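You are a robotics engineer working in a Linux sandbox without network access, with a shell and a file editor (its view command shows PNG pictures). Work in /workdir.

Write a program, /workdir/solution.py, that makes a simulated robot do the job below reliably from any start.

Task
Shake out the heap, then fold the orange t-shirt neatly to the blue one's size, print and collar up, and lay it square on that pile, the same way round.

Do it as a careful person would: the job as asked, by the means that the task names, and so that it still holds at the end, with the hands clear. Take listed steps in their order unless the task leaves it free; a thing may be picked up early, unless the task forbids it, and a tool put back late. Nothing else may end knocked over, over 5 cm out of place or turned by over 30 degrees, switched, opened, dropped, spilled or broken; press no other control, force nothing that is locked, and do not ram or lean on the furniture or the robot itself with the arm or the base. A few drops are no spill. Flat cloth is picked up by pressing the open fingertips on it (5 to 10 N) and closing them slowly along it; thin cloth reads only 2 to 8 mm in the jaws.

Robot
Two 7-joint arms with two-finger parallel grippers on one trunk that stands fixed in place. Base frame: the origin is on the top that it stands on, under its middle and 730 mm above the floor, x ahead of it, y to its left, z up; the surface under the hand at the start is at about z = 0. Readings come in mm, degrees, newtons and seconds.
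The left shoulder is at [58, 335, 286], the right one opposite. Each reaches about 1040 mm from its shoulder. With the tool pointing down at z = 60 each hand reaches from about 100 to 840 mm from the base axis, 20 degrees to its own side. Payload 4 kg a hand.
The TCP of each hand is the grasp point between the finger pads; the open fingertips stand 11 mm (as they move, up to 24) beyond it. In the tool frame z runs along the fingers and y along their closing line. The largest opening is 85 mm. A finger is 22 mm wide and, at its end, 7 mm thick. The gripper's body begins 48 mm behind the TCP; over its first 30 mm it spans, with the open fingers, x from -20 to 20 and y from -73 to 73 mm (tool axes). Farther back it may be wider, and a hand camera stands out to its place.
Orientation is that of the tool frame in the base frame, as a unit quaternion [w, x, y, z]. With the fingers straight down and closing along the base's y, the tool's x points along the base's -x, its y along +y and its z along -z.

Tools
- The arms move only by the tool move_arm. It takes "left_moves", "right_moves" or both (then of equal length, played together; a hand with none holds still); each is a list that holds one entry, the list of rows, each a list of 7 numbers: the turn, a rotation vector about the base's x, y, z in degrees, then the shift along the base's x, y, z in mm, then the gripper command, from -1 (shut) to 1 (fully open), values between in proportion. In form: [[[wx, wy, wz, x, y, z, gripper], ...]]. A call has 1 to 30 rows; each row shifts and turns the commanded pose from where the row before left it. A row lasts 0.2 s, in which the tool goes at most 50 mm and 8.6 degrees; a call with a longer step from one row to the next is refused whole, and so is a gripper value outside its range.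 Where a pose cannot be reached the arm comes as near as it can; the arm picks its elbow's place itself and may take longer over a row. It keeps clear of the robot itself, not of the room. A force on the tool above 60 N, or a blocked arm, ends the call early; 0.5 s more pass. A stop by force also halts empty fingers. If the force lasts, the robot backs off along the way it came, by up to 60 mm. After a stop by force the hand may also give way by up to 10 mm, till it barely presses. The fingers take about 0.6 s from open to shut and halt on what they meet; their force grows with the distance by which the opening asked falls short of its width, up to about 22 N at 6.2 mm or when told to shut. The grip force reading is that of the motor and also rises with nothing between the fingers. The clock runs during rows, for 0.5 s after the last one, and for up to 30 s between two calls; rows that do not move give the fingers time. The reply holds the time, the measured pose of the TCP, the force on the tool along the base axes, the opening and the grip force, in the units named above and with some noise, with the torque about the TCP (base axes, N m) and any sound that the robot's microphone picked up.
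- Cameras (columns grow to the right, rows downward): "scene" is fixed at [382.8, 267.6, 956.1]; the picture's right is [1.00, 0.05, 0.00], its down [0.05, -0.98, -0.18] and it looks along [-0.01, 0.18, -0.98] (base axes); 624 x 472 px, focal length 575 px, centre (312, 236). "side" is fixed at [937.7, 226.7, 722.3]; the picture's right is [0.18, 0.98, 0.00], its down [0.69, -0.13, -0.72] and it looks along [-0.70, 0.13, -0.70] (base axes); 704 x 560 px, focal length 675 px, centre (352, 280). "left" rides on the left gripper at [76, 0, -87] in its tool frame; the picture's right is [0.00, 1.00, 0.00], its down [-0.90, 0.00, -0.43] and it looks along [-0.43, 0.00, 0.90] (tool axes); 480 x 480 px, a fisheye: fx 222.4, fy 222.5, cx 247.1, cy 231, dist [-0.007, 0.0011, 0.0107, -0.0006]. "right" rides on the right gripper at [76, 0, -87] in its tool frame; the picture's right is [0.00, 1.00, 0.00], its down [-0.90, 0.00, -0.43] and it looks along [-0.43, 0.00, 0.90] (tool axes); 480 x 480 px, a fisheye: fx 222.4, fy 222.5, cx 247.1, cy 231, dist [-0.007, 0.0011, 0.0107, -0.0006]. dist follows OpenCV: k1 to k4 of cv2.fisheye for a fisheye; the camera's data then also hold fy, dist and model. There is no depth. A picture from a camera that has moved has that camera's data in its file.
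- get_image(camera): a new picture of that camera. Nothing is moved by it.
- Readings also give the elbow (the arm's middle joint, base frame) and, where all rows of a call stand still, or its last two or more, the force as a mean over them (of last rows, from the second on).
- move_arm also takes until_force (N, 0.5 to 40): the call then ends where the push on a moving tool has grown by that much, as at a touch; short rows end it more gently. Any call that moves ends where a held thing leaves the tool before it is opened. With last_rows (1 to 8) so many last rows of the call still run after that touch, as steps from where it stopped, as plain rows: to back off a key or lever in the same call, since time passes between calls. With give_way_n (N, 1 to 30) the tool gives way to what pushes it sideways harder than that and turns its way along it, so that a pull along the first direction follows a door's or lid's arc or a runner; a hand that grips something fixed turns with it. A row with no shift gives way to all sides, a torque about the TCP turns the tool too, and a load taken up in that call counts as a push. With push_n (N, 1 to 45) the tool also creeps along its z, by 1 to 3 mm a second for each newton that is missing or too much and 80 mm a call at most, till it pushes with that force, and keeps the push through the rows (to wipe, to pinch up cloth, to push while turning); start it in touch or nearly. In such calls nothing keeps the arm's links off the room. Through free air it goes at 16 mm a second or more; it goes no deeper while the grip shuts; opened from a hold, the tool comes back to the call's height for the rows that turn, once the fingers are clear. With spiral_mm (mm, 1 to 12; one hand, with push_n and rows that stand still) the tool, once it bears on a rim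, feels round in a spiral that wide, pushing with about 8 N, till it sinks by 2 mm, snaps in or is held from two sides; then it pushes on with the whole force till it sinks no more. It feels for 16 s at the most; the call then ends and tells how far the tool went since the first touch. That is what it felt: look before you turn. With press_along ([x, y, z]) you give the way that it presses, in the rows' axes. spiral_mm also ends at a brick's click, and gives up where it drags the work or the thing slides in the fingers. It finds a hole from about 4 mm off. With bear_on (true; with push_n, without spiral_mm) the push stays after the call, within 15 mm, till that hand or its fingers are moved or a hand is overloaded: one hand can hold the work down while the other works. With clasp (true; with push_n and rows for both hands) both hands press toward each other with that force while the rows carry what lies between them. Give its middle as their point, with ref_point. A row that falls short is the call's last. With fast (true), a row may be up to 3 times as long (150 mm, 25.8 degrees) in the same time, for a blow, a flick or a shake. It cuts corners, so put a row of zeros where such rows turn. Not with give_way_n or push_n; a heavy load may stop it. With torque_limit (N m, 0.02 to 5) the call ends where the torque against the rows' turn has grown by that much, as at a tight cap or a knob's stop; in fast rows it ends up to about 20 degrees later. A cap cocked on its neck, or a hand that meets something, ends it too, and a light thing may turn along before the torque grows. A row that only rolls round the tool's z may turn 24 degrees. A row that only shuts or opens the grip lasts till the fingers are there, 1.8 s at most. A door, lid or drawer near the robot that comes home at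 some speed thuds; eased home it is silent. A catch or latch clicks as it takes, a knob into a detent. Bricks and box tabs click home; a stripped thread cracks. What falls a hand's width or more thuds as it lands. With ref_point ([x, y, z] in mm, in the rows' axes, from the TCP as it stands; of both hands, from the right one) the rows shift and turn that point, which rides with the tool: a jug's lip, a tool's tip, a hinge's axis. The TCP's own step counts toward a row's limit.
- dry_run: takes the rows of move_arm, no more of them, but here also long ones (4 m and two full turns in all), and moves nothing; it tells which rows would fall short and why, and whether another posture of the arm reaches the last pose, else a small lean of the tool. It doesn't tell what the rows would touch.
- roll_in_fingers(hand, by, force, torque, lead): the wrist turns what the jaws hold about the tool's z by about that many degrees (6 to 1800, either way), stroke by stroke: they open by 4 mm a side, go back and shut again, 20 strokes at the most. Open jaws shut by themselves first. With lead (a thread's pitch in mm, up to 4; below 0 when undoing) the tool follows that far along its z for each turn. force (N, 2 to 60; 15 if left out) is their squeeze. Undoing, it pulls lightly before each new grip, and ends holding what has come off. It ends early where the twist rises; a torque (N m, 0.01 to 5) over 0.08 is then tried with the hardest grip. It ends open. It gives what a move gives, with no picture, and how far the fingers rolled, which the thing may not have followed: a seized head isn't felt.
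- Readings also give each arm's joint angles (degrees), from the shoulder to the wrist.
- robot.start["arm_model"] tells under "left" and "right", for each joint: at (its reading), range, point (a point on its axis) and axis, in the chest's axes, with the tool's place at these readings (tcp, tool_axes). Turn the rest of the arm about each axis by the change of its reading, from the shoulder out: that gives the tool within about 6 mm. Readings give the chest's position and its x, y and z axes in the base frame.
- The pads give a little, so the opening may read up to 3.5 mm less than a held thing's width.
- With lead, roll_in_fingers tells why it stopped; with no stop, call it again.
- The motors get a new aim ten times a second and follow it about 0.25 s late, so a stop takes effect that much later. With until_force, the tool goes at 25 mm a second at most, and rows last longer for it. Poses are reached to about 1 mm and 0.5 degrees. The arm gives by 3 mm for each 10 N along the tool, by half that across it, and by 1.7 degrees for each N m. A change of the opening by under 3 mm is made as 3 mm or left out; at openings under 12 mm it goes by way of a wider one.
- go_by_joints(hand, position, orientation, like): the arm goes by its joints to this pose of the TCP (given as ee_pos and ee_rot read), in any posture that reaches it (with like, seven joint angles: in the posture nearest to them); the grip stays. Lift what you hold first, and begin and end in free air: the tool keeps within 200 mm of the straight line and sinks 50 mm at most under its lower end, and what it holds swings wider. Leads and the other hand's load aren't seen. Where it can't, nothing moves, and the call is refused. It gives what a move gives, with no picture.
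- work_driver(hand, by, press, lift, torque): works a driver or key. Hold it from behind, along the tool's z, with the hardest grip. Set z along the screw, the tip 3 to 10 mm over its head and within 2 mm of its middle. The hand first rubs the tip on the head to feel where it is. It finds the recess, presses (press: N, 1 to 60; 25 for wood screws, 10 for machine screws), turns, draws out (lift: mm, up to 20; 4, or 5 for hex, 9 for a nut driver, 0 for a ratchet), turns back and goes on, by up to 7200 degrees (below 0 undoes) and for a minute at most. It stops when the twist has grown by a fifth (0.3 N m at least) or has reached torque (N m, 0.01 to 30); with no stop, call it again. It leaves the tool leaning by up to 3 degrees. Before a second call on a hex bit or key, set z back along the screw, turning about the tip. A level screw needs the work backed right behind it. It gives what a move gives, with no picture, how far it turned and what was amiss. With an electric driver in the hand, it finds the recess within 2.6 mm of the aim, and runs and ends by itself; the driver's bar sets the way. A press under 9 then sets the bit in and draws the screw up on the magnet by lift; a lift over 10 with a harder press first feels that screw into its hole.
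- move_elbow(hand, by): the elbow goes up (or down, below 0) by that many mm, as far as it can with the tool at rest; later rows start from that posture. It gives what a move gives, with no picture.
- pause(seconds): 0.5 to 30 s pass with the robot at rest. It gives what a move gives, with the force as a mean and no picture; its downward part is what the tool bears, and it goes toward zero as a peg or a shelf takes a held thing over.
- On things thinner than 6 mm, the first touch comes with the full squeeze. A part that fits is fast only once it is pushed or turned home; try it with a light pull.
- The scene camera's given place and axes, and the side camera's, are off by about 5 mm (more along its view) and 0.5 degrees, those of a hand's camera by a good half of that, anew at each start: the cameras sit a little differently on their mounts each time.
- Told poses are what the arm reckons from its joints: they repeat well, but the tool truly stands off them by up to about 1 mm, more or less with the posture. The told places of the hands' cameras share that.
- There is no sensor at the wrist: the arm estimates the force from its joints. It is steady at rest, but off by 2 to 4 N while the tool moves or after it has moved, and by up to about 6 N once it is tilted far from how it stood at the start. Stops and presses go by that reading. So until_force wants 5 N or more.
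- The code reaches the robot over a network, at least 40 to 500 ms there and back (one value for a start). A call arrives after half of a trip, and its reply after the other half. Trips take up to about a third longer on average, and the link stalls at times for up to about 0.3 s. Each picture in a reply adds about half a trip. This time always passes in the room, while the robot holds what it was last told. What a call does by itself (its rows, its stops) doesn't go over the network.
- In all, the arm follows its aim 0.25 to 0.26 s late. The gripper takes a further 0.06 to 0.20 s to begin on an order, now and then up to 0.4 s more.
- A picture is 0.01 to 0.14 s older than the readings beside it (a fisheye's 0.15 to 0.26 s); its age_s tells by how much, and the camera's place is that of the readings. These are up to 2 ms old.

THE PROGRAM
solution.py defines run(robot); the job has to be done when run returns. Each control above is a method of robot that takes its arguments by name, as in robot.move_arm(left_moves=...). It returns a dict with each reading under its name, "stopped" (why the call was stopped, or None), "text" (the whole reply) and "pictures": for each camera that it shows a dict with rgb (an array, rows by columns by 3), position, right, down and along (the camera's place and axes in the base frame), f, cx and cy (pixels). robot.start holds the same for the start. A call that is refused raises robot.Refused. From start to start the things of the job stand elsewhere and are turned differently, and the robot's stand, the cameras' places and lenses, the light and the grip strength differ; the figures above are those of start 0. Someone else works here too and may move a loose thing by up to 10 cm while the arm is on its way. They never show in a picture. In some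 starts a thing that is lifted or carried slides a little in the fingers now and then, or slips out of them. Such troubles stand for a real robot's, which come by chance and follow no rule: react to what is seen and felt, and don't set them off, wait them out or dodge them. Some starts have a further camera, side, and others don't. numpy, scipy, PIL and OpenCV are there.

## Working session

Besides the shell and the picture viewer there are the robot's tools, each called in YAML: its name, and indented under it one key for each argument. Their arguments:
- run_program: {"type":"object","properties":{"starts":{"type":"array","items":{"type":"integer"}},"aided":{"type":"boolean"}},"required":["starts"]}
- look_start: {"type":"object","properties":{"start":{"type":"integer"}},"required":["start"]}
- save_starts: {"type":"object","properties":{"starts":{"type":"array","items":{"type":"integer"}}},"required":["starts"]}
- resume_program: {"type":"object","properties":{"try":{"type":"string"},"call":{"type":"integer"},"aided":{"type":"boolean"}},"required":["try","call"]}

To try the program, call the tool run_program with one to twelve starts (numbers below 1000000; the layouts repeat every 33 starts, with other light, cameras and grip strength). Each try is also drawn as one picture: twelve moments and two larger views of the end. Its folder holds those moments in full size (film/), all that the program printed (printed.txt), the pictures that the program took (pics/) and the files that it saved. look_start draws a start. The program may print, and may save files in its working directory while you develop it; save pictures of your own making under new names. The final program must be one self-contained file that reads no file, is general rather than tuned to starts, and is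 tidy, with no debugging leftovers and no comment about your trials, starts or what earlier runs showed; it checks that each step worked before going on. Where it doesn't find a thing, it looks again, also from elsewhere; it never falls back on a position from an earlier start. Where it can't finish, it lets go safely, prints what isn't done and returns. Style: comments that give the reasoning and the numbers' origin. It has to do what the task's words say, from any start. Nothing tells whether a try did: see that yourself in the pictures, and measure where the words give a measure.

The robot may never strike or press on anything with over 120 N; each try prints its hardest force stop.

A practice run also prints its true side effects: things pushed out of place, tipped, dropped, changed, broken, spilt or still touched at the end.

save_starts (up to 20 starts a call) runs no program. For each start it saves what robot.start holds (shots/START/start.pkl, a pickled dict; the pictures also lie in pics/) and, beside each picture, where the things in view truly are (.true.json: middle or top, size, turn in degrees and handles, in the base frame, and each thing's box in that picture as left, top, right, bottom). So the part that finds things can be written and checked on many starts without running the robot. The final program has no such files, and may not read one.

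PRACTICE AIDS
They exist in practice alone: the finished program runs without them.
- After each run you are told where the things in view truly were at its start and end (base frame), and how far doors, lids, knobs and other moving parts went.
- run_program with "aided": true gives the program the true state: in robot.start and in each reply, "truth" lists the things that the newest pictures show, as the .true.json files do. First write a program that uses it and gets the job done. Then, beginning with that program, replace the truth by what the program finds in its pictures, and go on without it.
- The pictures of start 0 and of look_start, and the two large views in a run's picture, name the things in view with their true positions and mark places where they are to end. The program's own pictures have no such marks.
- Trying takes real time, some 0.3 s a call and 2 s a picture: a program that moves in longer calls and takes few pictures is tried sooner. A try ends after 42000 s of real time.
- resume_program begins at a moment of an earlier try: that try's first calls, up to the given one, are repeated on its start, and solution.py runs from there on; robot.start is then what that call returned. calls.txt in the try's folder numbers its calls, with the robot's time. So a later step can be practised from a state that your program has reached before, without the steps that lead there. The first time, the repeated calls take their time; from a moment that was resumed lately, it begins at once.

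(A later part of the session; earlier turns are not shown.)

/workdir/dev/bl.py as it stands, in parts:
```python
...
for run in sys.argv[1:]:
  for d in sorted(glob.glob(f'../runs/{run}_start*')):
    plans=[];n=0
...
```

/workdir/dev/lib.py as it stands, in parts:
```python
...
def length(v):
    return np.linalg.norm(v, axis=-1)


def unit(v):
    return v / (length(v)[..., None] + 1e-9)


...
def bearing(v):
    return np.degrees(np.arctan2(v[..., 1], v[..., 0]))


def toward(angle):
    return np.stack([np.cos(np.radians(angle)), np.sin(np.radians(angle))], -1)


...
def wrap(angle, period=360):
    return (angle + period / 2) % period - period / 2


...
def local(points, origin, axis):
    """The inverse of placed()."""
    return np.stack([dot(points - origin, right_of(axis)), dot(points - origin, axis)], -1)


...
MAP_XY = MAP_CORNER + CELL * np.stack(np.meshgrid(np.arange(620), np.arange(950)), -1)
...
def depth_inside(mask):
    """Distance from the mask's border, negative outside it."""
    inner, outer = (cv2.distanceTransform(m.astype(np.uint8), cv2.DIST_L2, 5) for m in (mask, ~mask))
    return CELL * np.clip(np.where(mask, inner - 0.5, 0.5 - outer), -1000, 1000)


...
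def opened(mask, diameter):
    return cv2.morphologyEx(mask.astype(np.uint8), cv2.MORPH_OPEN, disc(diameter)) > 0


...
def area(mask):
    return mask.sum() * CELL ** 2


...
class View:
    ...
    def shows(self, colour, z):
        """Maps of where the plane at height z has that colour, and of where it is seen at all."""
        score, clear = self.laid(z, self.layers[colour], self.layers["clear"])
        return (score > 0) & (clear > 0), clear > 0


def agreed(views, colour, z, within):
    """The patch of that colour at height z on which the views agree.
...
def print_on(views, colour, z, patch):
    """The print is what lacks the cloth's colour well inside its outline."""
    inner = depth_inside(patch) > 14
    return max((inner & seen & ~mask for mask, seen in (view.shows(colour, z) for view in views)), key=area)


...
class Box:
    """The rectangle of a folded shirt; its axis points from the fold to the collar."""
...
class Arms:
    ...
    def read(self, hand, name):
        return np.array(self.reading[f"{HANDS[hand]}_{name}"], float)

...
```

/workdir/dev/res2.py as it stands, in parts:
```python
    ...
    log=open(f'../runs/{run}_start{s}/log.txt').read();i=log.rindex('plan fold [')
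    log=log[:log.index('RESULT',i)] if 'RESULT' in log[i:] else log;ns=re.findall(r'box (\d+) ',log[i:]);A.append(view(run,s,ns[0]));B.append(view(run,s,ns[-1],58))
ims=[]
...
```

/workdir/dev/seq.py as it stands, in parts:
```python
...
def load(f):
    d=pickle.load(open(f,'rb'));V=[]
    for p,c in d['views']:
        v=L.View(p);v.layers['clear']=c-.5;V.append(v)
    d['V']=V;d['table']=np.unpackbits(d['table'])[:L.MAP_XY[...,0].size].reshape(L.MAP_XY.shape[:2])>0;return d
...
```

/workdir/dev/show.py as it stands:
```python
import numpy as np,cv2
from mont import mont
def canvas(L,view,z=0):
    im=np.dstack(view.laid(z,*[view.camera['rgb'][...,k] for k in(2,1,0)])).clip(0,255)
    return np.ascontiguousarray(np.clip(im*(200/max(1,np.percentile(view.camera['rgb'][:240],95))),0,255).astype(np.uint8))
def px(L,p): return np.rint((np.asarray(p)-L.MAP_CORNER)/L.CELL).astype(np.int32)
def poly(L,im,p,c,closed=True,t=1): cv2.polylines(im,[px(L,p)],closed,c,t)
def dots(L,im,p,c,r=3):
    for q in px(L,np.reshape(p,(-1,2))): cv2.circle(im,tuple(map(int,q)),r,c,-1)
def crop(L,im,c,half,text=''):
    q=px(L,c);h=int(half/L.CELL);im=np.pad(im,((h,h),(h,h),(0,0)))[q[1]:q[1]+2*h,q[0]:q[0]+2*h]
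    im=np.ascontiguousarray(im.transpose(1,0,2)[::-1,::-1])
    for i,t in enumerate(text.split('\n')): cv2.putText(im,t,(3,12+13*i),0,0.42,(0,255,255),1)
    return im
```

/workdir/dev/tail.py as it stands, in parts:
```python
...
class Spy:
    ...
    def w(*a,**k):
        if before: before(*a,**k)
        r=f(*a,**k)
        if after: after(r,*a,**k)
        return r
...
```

View /workdir/dev/m.png

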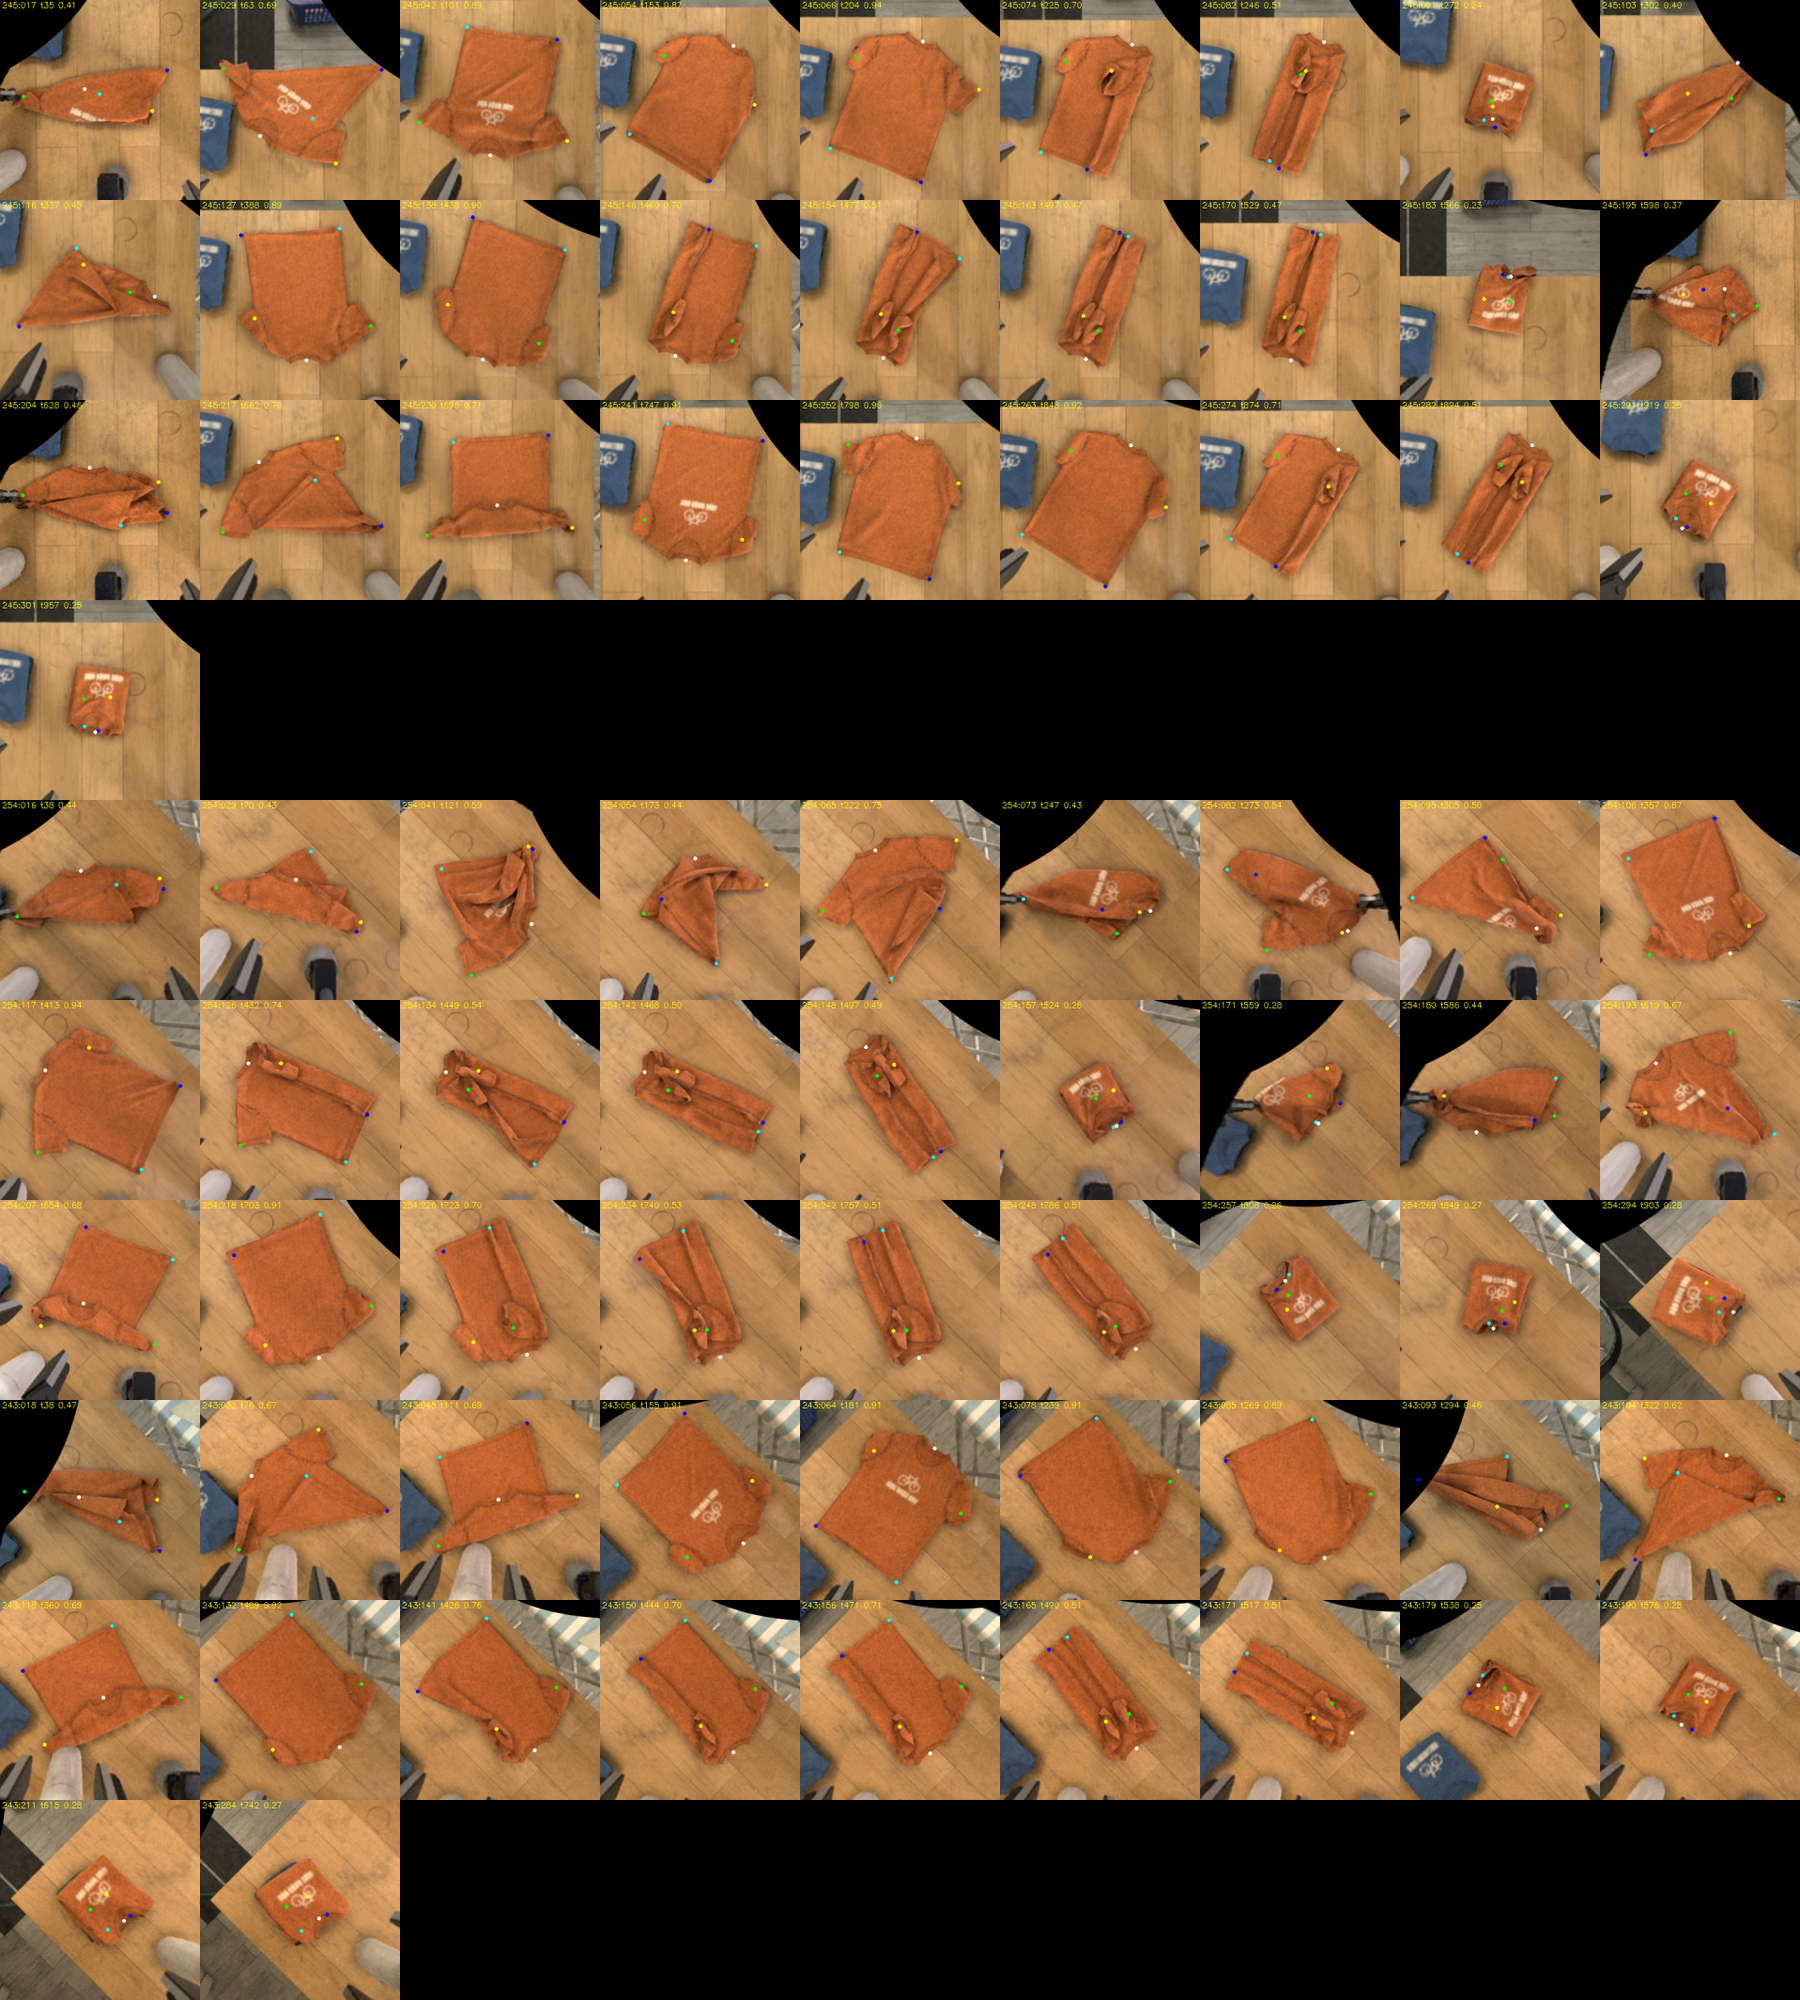

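```bash
cd /workdir; for s in 233 239 243 245 248 249 251 254 256 260 262 263; do echo $s $(grep -h "^pile" runs/013_start$s/log.txt | cut -d' ' -f3 | head -9 | tr '\n' ' ') '|' $(grep -B8 "^plan fold \[" runs/013_start$s/log.txt | grep ^box | cut -d' ' -f5); done; cat dev/cr.py; cd dev; OMP_NUM_THREADS=1 python cr.py 013
```

```text
233 [192,229] [186,227] [189,235] [189,236] [188,231] [188,229] [186,228] [186,227] [187,227] | [170,428]
239 [189,226] [188,225] [187,227] [186,225] [186,227] [188,227] [187,227] [187,227] [188,227] | [181,429]
243 [191,225] [191,224] [191,226] [192,225] [192,225] [191,228] [194,226] [192,225] [191,227] | [177,426]
245 [192,219] [187,229] [188,230] [194,228] [197,226] [196,227] [195,227] [194,227] [194,227] | [174,428] [166,419] [173,432]
248 [193,230] [194,229] [190,233] [188,228] [188,228] | [181,434]
249 [194,226] [188,230] [190,232] [193,230] [191,230] [192,231] [192,229] [191,229] [190,230] | [165,431]
251 [195,228] [189,229] [196,228] [199,228] [198,228] [198,228] [197,228] [197,228] [197,228] | [190,430]
254 [187,229] [188,229] [191,236] [190,233] [189,237] [192,238] [188,227] [188,228] | [174,427] [181,426]
256 [192,231] [196,229] [198,235] [199,232] [191,233] [190,230] [190,230] | [189,429]
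260 [190,234] [194,230] [192,231] [190,233] [191,229] [189,229] [189,230] | [183,433]
262 [189,227] [188,227] [188,227] [188,227] | [183,428]
263 [193,227] [188,229] [196,229] [197,228] [198,228] [198,230] [197,229] [197,229] [196,229] | [183,432]
import sys,glob,re,pickle,numpy as np
from seq import *
AL=(20,80,150,220,280,330,370)
for a in sys.argv[1:]:
  for d in sorted(glob.glob(f'../runs/{a}_start*')):
    log=open(d+'/log.txt').read()
    if 'plan fold_side' not in log: continue
    i=log.index('plan fold_side');c=re.findall(r'cloth (\d+) .* (\[\S+) (\S+) hems',log[:i])[-1];o=np.array(eval(c[1]),float);ax=L.toward(float(c[2]))
    j=min([k for k in(log.find('plan fold [',i),log.find('plan make_room',i),len(log)) if k>0]);n1=int(re.findall(r'\n(\d+) ',log[:j])[-1]);n0=int(c[0])
    if 'make_room' in log[log.index('cloth '+c[0]):i]: continue
    print(d.split('start')[1])
    for f in sorted(glob.glob(d+'/look_*.pkl')):
        n=int(f[-7:-4])
        if not n0<=n<=n1: continue
        D=load(f);m=L.agreed(D['V'],'orange',4 if n==n0 else 8,D['table']);s,t=L.local(L.MAP_XY[m],o,ax).T
        txt=''
        for sg in(1,-1):
            txt+=' | '+' '.join('%3.0f'%(np.max(sg*s[abs(t-x)<5])+1 if (abs(t-x)<5).any() else 0) for x in AL)
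        g=re.findall(r'make_fold.pinch .*?\| (\[\S+\]) z(\S+) .*? w(\S+) \| (\[\S+\]) z(\S+) .*? w(\S+)',log[log.find('\n%d '%n):].split('find_orange.look')[0])
        pin=''
        if g:
            g=g[0];pin=' '.join('%s w%s'%(np.rint(L.local(np.array(eval(g[k]),float),o,ax)).astype(int),g[k+2]) for k in(0,3) if float(g[k+1])<60)
        print('  ',n,txt,'| len %.0f..%.0f'%(t.min(),t.max()),pin)
233
   64  | 162 153 156 159 220 242 187 | 156 159 158 158 214 245 186 | len -5..439 
239
   76  | 155 155 158 160 183 201 203 | 160 158 156 154 203 222 170 | len -4..434 
   84  |  91  94  95  97  96  98  98 | 156 155 152 151 200 220 173 | len -2..431 
243
   132  | 162 161 158 157 181 186 167 | 157 160 161 162 196 211 201 | len -1..435 
   141  | 129 147 115  81  81  82  98 | 157 159 160 160 194 208 196 | len 2..433 
245
   66  | 165 164 160 158 211 233 165 | 161 161 162 163 201 194 180 | len -1..434 
   74  |  86  86  84  87  85  87  83 | 154 156 158 160 197 193 173 | len -3..431 
248
   41  | 164 163 163 163 192 200 181 | 163 165 164 163 185 198 183 | len -0..436 
   49  | 159 157 158 160 189 198 176 |  95  96  97  95  94  93  93 | len -5..435 
   57  | 131 139 103  88  87  88  89 |  94  96  96  95  94  93  93 | len -4..435 
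249
   53  | 164 162 160 161 182 189 166 | 158 158 158 159 197 195 190 | len -6..434 
   61  | 154 154 154 156 180 186 161 |  85  85  86  84  81  82  81 | len -6..434 
251
   54  | 176 172 168 165 195 199 176 | 159 164 165 163 192 211 186 | len -2..436 
   62  | 170 168 165 163 194 196 176 |  99  98  98  95  94  93  91 | len -6..432 
   70  | 149 156 113  96  94  94  92 |  98  97  98  95  94  92  91 | len -5..433 
254
   117  | 161 152 153 154 190 184 185 | 160 158 157 156 222 242 175 | len -1..435 
   126  |  91  94  93  90  87  88  86 | 152 151 150 150 218 236 166 | len -6..432 
   134  |  90  94  93  90  87  88  86 | 131 137 106  80  81  81  77 | len 1..432 
256
   39  | 162 162 162 165 200 196 182 | 163 161 164 164 191 192 177 | len -1..435 
   49  | 159 159 161 163 199 196 182 |  96 101 100  97  95  93  94 | len -8..435 
   57  | 129 149 122  92  91  97 105 |  93  99 100  97  95  93  94 | len -7..435 
260
   64  | 162 161 159 160 183 185 168 | 160 161 161 160 193 207 188 | len -1..439 
   73  | 156 156 155 157 178 183 163 |  94  96  97  95  93  94  93 | len -7..435 
   81  | 158 141 109  86  83  84  83 |  93  97  97  95  93  94  93 | len -7..434 
262
   80  | 165 158 158 159 205 220 169 | 160 160 159 158 211 240 193 | len -4..438 
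   89  |  89  92  92  91  87  86  83 | 154 154 154 155 209 239 188 | len -7..433 
   97  |  89  92  92  90  87  85  82 | 105 146 115  89  92  92  92 | len -9..433 
263
   65  | 160 162 161 161 206 225 190 | 158 159 158 155 193 195 192 | len -5..438 
   74  | 156 158 158 159 204 223 172 |  75  85  86  84  83  79  82 | len -7..432 
   83  | 142 134 101 100  97 101 100 |  75  85  87  85  85  81  83 | len -7..432 
```

```bash
cd /workdir/dev; cat > xf.py <<'E'
# xf.py run... : cross folds: how far hem and neck moved
import sys,glob,re,numpy as np,lib as L
for run in sys.argv[1:]:
  for d in sorted(glob.glob(f'../runs/{run}_start*')):
    log=open(d+'/log.txt').read();v=eval(log.split('\n')[0][8:])
    for m in re.finditer(r'plan fold \[',log):
        a,b=log[:m.start()],log[m.start():]
        if 'box' not in b: continue
        b=b[:b.index('\n',b.index('\nbox')+1)]
        T=lambda s:(lambda p:np.array(eval(p[0])+[eval(p[1])],float))(re.findall(r'#T (\S+) (\S+)',s)[-1])
        s0=re.findall(r'box \d+ (\S+) (\S+) (\S+)',a)[-1];s1=re.findall(r'box \d+ (\S+) (\S+) (\S+)',b)[-1];ax=-L.toward(float(s0[1]));dT=L.local((T(b)-T(a))[:,:2],0,ax)
        g=lambda w:np.mean([eval(x) for x in re.findall(r'make_fold.%s .*?\| (\[\S+\]) .*?\| (\[\S+\])'%w,b)[-1]],0)
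        ww=re.findall(r'make_fold.carry .*? w(\S+) .*? w(\S+)',b)[-1]
        print(d.split('start')[1],v.get('ARC',50),'strip',s0[2],'packet',s1[2],'hem',np.rint(dT[:2,1]),'neck',np.rint(dT[4]),'hand %.0f'%((g('carry')-g('pinch'))@ax),'hem-neck %.0f'%((T(b)[4]-T(b)[:2].mean(0))[:2]@ax),*ww,'sleeves',np.rint((T(b)[4]-T(b)[2:4])[:,:2]@ax))
E
OMP_NUM_THREADS=1 python xf.py 012 013
```

```text
198 125 strip [185,434] packet [188,229] hem [0. 1.] neck [ -5. 477.] hand 386 hem-neck 57 4.3 5.2 sleeves [128. 125.]
199 70 strip [185,423] packet [190,217] hem [23. 26.] neck [ -3. 475.] hand 388 hem-neck 37 5.6 3.2 sleeves [110. 104.]
201 45 strip [175,431] packet [183,224] hem [43. 37.] neck [ -1. 467.] hand 390 hem-neck 7 4.8 4.8 sleeves [ 83. 101.]
202 70 strip [180,426] packet [182,226] hem [28. 31.] neck [ -2. 480.] hand 386 hem-neck 37 6.4 4.4 sleeves [130. 107.]
203 45 strip [192,430] packet [195,214] hem [30. 47.] neck [-14. 469.] hand 382 hem-neck 23 5.7 6.1 sleeves [101. 119.]
204 70 strip [176,425] packet [192,227] hem [13. 17.] neck [ -2. 475.] hand 373 hem-neck 41 5.2 6.0 sleeves [118. 105.]
207 125 strip [184,428] packet [185,240] hem [-3. -2.] neck [ -5. 487.] hand 379 hem-neck 70 4.8 4.4 sleeves [ 44. 118.]
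213 70 strip [178,427] packet [184,218] hem [28. 28.] neck [ 11. 471.] hand 382 hem-neck 26 3.9 6.6 sleeves [110.  91.]
214 45 strip [186,422] packet [185,209] hem [47. 37.] neck [  1. 462.] hand 383 hem-neck 14 6.5 4.3 sleeves [105.  53.]
220 125 strip [175,430] packet [184,246] hem [2. 0.] neck [  5. 491.] hand 387 hem-neck 74 6.4 6.0 sleeves [ 94. 137.]
225 70 strip [170,424] packet [172,212] hem [17. 16.] neck [  9. 428.] hand 373 hem-neck -13 7.0 3.1 sleeves [47. 90.]
226 45 strip [179,403] packet [183,207] hem [53. 50.] neck [  1. 462.] hand 384 hem-neck 22 3.1 3.1 sleeves [111.  72.]
226 45 strip [182,426] packet [185,213] hem [40. 37.] neck [  2. 474.] hand 382 hem-neck 19 3.9 3.9 sleeves [86. 76.]
233 50 strip [170,428] packet [173,205] hem [24. 22.] neck [  5. 437.] hand 377 hem-neck -6 6.9 4.1 sleeves [19. 76.]
239 50 strip [181,429] packet [186,217] hem [30. 30.] neck [  3. 468.] hand 378 hem-neck 20 3.6 3.2 sleeves [109.  74.]
243 50 strip [177,426] packet [183,204] hem [44. 40.] neck [  3. 455.] hand 370 hem-neck -7 4.1 5.9 sleeves [77. 91.]
245 50 strip [174,428] packet [174,203] hem [32. 34.] neck [  5. 437.] hand 388 hem-neck -18 7.2 3.6 sleeves [54. 37.]
245 50 strip [166,419] packet [160,218] hem [37. 35.] neck [ -2. 451.] hand 385 hem-neck 1 5.2 6.8 sleeves [77. 90.]
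245 50 strip [173,432] packet [177,206] hem [49. 48.] neck [ -4. 485.] hand 388 hem-neck 13 6.8 6.5 sleeves [103. 115.]
248 50 strip [181,434] packet [190,220] hem [30. 20.] neck [ -9. 464.] hand 384 hem-neck 22 6.4 5.2 sleeves [ 91. 118.]
249 50 strip [165,431] packet [173,221] hem [17. 18.] neck [ -3. 466.] hand 391 hem-neck 25 3.6 6.3 sleeves [102. 108.]
251 50 strip [190,430] packet [192,216] hem [30. 32.] neck [  5. 477.] hand 383 hem-neck 24 6.4 3.8 sleeves [ 93. 121.]
254 50 strip [174,427] packet [179,203] hem [43. 42.] neck [  3. 456.] hand 385 hem-neck 3 4.5 4.5 sleeves [110. 102.]
254 50 strip [181,426] packet [184,218] hem [36. 36.] neck [ 18. 451.] hand 383 hem-neck -2 6.0 4.8 sleeves [42. 74.]
256 50 strip [189,429] packet [193,227] hem [34. 31.] neck [  3. 477.] hand 385 hem-neck 33 4.0 6.8 sleeves [ 96. 107.]
260 50 strip [183,433] packet [193,223] hem [21. 20.] neck [ -8. 472.] hand 386 hem-neck 30 3.9 4.4 sleeves [ 96. 139.]
262 50 strip [183,428] packet [184,221] hem [23. 24.] neck [ -2. 477.] hand 380 hem-neck 36 4.1 3.2 sleeves [122.  97.]
263 50 strip [183,432] packet [189,218] hem [20. 24.] neck [-14. 475.] hand 383 hem-neck 38 1.9 6.3 sleeves [113. 128.]
```

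```bash
cd /workdir/dev; cat > pc.py <<'E'
# pc.py run... : on-pile packets: print's place, how much of the pile shows, truth offsets
import sys,glob,re,numpy as np
from seq import *
for run in sys.argv[1:]:
  for d in sorted(glob.glob(f'../runs/{run}_start*')):
    log=open(d+'/log.txt').read()
    if 'RESULT' not in log: continue
    n=int(re.findall(r'box (\d+) ',log[:log.index('RESULT')])[-1]);D=load(f'{d}/look_{n:03d}.pkl');V=D['V'];z=54
    m=L.agreed(V,'orange',z,D['table']);pr=L.print_on(V,'orange',z,m);c=L.MAP_XY[pr].mean(0);b=L.Box(m,L.unit(L.MAP_XY[m].mean(0)-c));q=L.local(L.MAP_XY[pr],b.centre,b.axis)
    B=D['B'];o=''
    if B:
        bc,ba=np.array(B['centre'][:2]),L.toward(B['yaw']+90);o='true-pile off %s turn %.0f neck %s'%(np.rint(L.local(b.centre,bc,ba)),L.wrap(L.bearing(b.axis)-L.bearing(ba)),np.rint(L.local(np.array(D['T']['neck'][:2]),bc,ba)))+' top %.0f'%D['T']['top_z']
    bl=[]
    for v in V:
        k=L.opened(v.shows('blue',36)[0],6)&(L.length(L.MAP_XY-b.centre)<220);bl.append(-L.depth_inside(m)[k].min() if k.any() else 0)
    print(d.split('start')[1],np.rint(b.size),'print x %.0f to collar %.0f/%.0f to fold %.0f area %.0f'%(q[:,0].mean(),b.size[1]/2-q[:,1].mean(),b.size[1]/2-np.percentile(q[:,1],5),b.size[1]/2+np.percentile(q[:,1],5),L.area(pr)),'blue',np.rint(bl),o,re.findall(r'RESULT misfit \d+ off (\S+)',log)[0])
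E
OMP_NUM_THREADS=1 python pc.py 012 013
```

```text
198 [191. 231.] print x -9 to collar 158/186 to fold 45 area 5572 blue [0. 0.] true-pile off [ 0. -7.] turn 0 neck [-15.  99.] top 75 [-1,-7]
199 [198. 211.] print x 2 to collar 151/178 to fold 32 area 5668 blue [25. 15.] true-pile off [ 12. -20.] turn 6 neck [-1. 76.] top 80 [7,-20]
201 [189. 218.] print x -0 to collar 144/174 to fold 43 area 5784 blue [23. 25.] true-pile off [  4. -11.] turn 1 neck [-23.  70.] top 77 [1,-12]
202 [187. 216.] print x -6 to collar 145/175 to fold 41 area 5692 blue [15. 21.] true-pile off [ -1. -20.] turn 2 neck [-2. 79.] top 77 [-3,-20]
203 [198. 219.] print x -8 to collar 154/184 to fold 35 area 5792 blue [0. 0.] true-pile off [-2. -4.] turn 2 neck [-14. 100.] top 79 [0,1]
204 [179. 206.] print x -28 to collar 138/168 to fold 38 area 5236 blue [73. 70.] true-pile off [-34.  42.] turn -19 neck [ -7. 120.] top 78 [-33,39]
207 [217. 187.] print x 4 to collar 102/151 to fold 35 area 5364 blue [ 0. 82.] true-pile off [ 5. -5.] turn -93 neck [-12.  87.] top 78 [0,-6]
213 [183. 217.] print x -1 to collar 155/185 to fold 32 area 6056 blue [15. 18.] true-pile off [-2. -7.] turn -2 neck [16. 91.] top 76 [-2,-8]
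214 [190. 215.] print x 7 to collar 154/184 to fold 31 area 5740 blue [ 0. 84.] true-pile off [ 1. -7.] turn 4 neck [-6. 88.] top 79 [2,-2]
220 [189. 209.] print x 6 to collar 117/146 to fold 63 area 5392 blue [91. 28.] true-pile off [ 11. -24.] turn 2 neck [-3. 47.] top 83 [11,-19]
225 [181. 216.] print x -5 to collar 132/161 to fold 55 area 5276 blue [15. 13.] true-pile off [ 5. 12.] turn 3 neck [ 10. 111.] top 90 [6,7]
233 [175. 218.] print x 9 to collar 155/183 to fold 35 area 5668 blue [0. 3.] true-pile off [-6. -1.] turn 1 neck [  5. 106.] top 79 [-3,-1]
239 [190. 216.] print x -14 to collar 159/188 to fold 28 area 5904 blue [0. 0.] true-pile off [14. -1.] turn 2 neck [  1. 103.] top 82 [9,-2]
243 [189. 214.] print x -4 to collar 159/187 to fold 27 area 5368 blue [0. 0.] true-pile off [ 1. -1.] turn 6 neck [-20.  96.] top 78 [0,2]
248 [196. 214.] print x -10 to collar 145/174 to fold 40 area 5484 blue [29. 17.] true-pile off [-16.  19.] turn -8 neck [-18. 120.] top 74 [-14,22]
249 [176. 220.] print x 10 to collar 141/170 to fold 51 area 5304 blue [ 8. 17.] true-pile off [7. 0.] turn 1 neck [ 8. 83.] top 77 [1,0]
251 [196. 208.] print x -11 to collar 150/178 to fold 30 area 5352 blue [116.   0.] true-pile off [3. 3.] turn -1 neck [ 9. 92.] top 83 [0,6]
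254 [186. 225.] print x -1 to collar 155/184 to fold 41 area 5516 blue [89. 76.] true-pile off [ 10. -15.] turn 4 neck [-20.  94.] top 77 [4,-11]
256 [195. 223.] print x 0 to collar 152/180 to fold 43 area 5968 blue [0. 0.] true-pile off [  6. -10.] turn 5 neck [-6. 95.] top 78 [3,-4]
260 [201. 219.] print x 3 to collar 150/181 to fold 38 area 5748 blue [0. 5.] true-pile off [ 3. -4.] turn 0 neck [-1. 94.] top 77 [1,-2]
262 [190. 222.] print x -4 to collar 151/180 to fold 42 area 5612 blue [84.  0.] true-pile off [ 8. -2.] turn 4 neck [-12. 103.] top 80 [7,-3]
263 [204. 217.] print x 14 to collar 147/176 to fold 41 area 5580 blue [0. 0.] true-pile off [ 6. -1.] turn 3 neck [ 16. 101.] top 78 [4,-2]
```

```bash
cd /workdir/dev; cat > tc.py <<'E'
# tc.py run... : true corners of the laid packet in the true pile's frame; error of the pile's measurement
import sys,glob,re,pickle,numpy as np,lib as L
A=[]
for run in sys.argv[1:]:
  for d in sorted(glob.glob(f'../runs/{run}_start*')):
    log=open(d+'/log.txt').read()
    if 'RESULT' not in log: continue
    i=log.index('RESULT');n=int(re.findall(r'box (\d+) ',log[:i])[-1]);D=pickle.load(open(f'{d}/look_{n:03d}.pkl','rb'));B,T=D['B'],D['T']
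    bc,ba=np.array(B['centre'][:2]),L.toward(B['yaw']+90);c=L.local(np.array(T['corners'])[:,:2],bc,ba);c=c[np.argsort(L.bearing(c))]
    pl=re.findall(r'\npile \d+ (\S+) off (\S+) (\S+)',log[:i])[-1]
    print(d.split('start')[1],'centre',np.rint(L.local(np.array(T['centre'][:2]),bc,ba)),'corners',str(np.rint(c).astype(int).tolist()).replace(' ',''),'pile',*pl,re.findall(r'plan stack (\[\S+)',log[:i])[-1]);A.append(np.r_[c.ravel(),eval(pl[1]),float(pl[2])])
print(np.median(A,0).round(1),np.std(A,0).round(1));print(T)
E
OMP_NUM_THREADS=1 python tc.py 012 013
```

```text
198 centre [ -6. -21.] corners [[-99,-115],[88,-122],[78,88],[-86,95]] pile [187,227] [1,0] 0.7 [0,0]
199 centre [  7. -29.] corners [[-83,-117],[115,-117],[91,75],[-97,69]] pile [189,228] [5,-1] 0.5 [4,2]
201 centre [ -5. -21.] corners [[-89,-123],[90,-119],[94,58],[-93,93]] pile [188,227] [3,1] 1.1 [0,0]
202 centre [ -2. -28.] corners [[-98,-121],[89,-126],[75,74],[-80,83]] pile [188,228] [1,1] 1.4 [0,2]
203 centre [ -4. -11.] corners [[-102,-106],[96,-99],[70,100],[-94,104]] pile [187,227] [-2,-5] 1.6 [0,6]
204 centre [-46.  41.] corners [[-153,-16],[9,-82],[68,108],[-78,161]] pile [189,228] [-1,3] 0.4 [0,6]
207 centre [-1. -4.] corners [[-94,-105],[89,-110],[97,92],[-97,99]] pile [187,227] [4,2] 0.4 [0,0]
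213 centre [ -1. -15.] corners [[-100,-105],[82,-114],[99,84],[-75,97]] pile [190,228] [1,1] -0.1 [0,2]
214 centre [  3. -10.] corners [[-84,-117],[108,-98],[81,100],[-94,87]] pile [193,230] [-1,-5] 2.6 [0,2]
220 centre [ 10. -19.] corners [[-71,-133],[105,-106],[87,87],[-88,71]] pile [188,226] [0,-4] 0.3 [0,16]
225 centre [6. 1.] corners [[-78,-97],[95,-95],[80,114],[-92,67]] pile [185,224] [-1,4] 0.2 [3,0]
233 centre [-2. -8.] corners [[-83,-106],[90,-102],[70,109],[-75,92]] pile [187,227] [-3,0] 1.0 [0,0]
239 centre [ 8. -9.] corners [[-87,-101],[100,-104],[89,97],[-87,84]] pile [188,226] [5,0] 0.2 [0,5]
243 centre [-5. -6.] corners [[-85,-105],[92,-103],[68,103],[-107,86]] pile [187,227] [1,-3] 1.3 [0,6]
248 centre [-20.  20.] corners [[-130,-58],[57,-94],[72,107],[-96,139]] pile [188,228] [-1,-3] 1.3 [0,0]
249 centre [  1. -12.] corners [[-86,-109],[89,-112],[64,108],[-67,101]] pile [188,228] [6,0] 0.8 [0,4]
251 centre [-1. -1.] corners [[-98,-97],[91,-98],[92,95],[-79,102]] pile [189,230] [3,-2] 0.2 [0,13]
254 centre [  0. -21.] corners [[-84,-128],[108,-106],[76,92],[-84,88]] pile [188,228] [5,-3] 1.5 [0,0]
256 centre [  4. -12.] corners [[-84,-124],[110,-95],[77,91],[-99,82]] pile [190,230] [3,-6] 1.0 [0,0]
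260 centre [ -0. -11.] corners [[-88,-115],[99,-107],[75,100],[-102,72]] pile [189,230] [2,-1] 0.5 [0,2]
262 centre [  5. -10.] corners [[-81,-112],[105,-101],[79,95],[-91,85]] pile [188,227] [0,1] 1.3 [0,0]
263 centre [  7. -10.] corners [[-84,-108],[113,-100],[75,108],[-86,80]] pile [188,229] [2,1] 1.3 [0,4]
[ -86.3 -108.7   93.1 -103.6   77.3   96.2  -89.5   87.4    1.     0.
    0.9] [17.6 24.4 21.8 10.1  9.9 13.2  9.6 21.3  2.5  2.6  0.6]
{'name': 'orange t-shirt', 'centre': [435.0, 202.0, 55.0], 'corners': [[299.0, 211.0, 60.0], [395.0, 79.0, 57.0], [563.0, 163.0, 57.0], [469.0, 336.0, 57.0]], 'top_z': 78.0, 'own_corners': [[382.0, 134.0, 54.0], [358.0, 193.0, 52.0], [435.0, 216.0, 53.0], [454.0, 183.0, 51.0]], 'lies_open': 0.29, 'neck': [331.0, 161.0, 43.0]}
```

```bash
cd /workdir/dev; cat > /tmp/t.py <<'E'
import sys,glob,re,numpy as np
from seq import *
for run in ('012','013'):
  for d in sorted(glob.glob(f'../runs/{run}_start*')):
    log=open(d+'/log.txt').read();o=[]
    for m_ in re.finditer('RESULT',log):
        n=int(re.findall(r'box (\d+) ',log[:m_.start()])[-1]);D=load(f'{d}/look_{n:03d}.pkl');V=D['V'];z=54
        m=L.agreed(V,'orange',z,D['table']);b=L.Box(m,L.toward(D['B']['yaw']+90))
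        k=L.agreed(V,'blue',36,D['table'])&D['table']
        o.append(int((np.abs(L.local(L.MAP_XY[k],b.centre,b.axis))-b.size/2).max()) if k.any() else '-')
    print(d.split('start')[1],o,end='; ')
E
OMP_NUM_THREADS=1 PYTHONPATH=. python /tmp/t.py
```

```text
Traceback (most recent call last):
  File "/tmp/t.py", line 2, in <module>
    from seq import *
  File "/workdir/dev/seq.py", line 1, in <module>
    import sys,pickle,glob,numpy as np,lib as L
  File "/workdir/dev/lib.py", line 17, in <module>
    import cv2
ModuleNotFoundError: No module named 'cv2'
```

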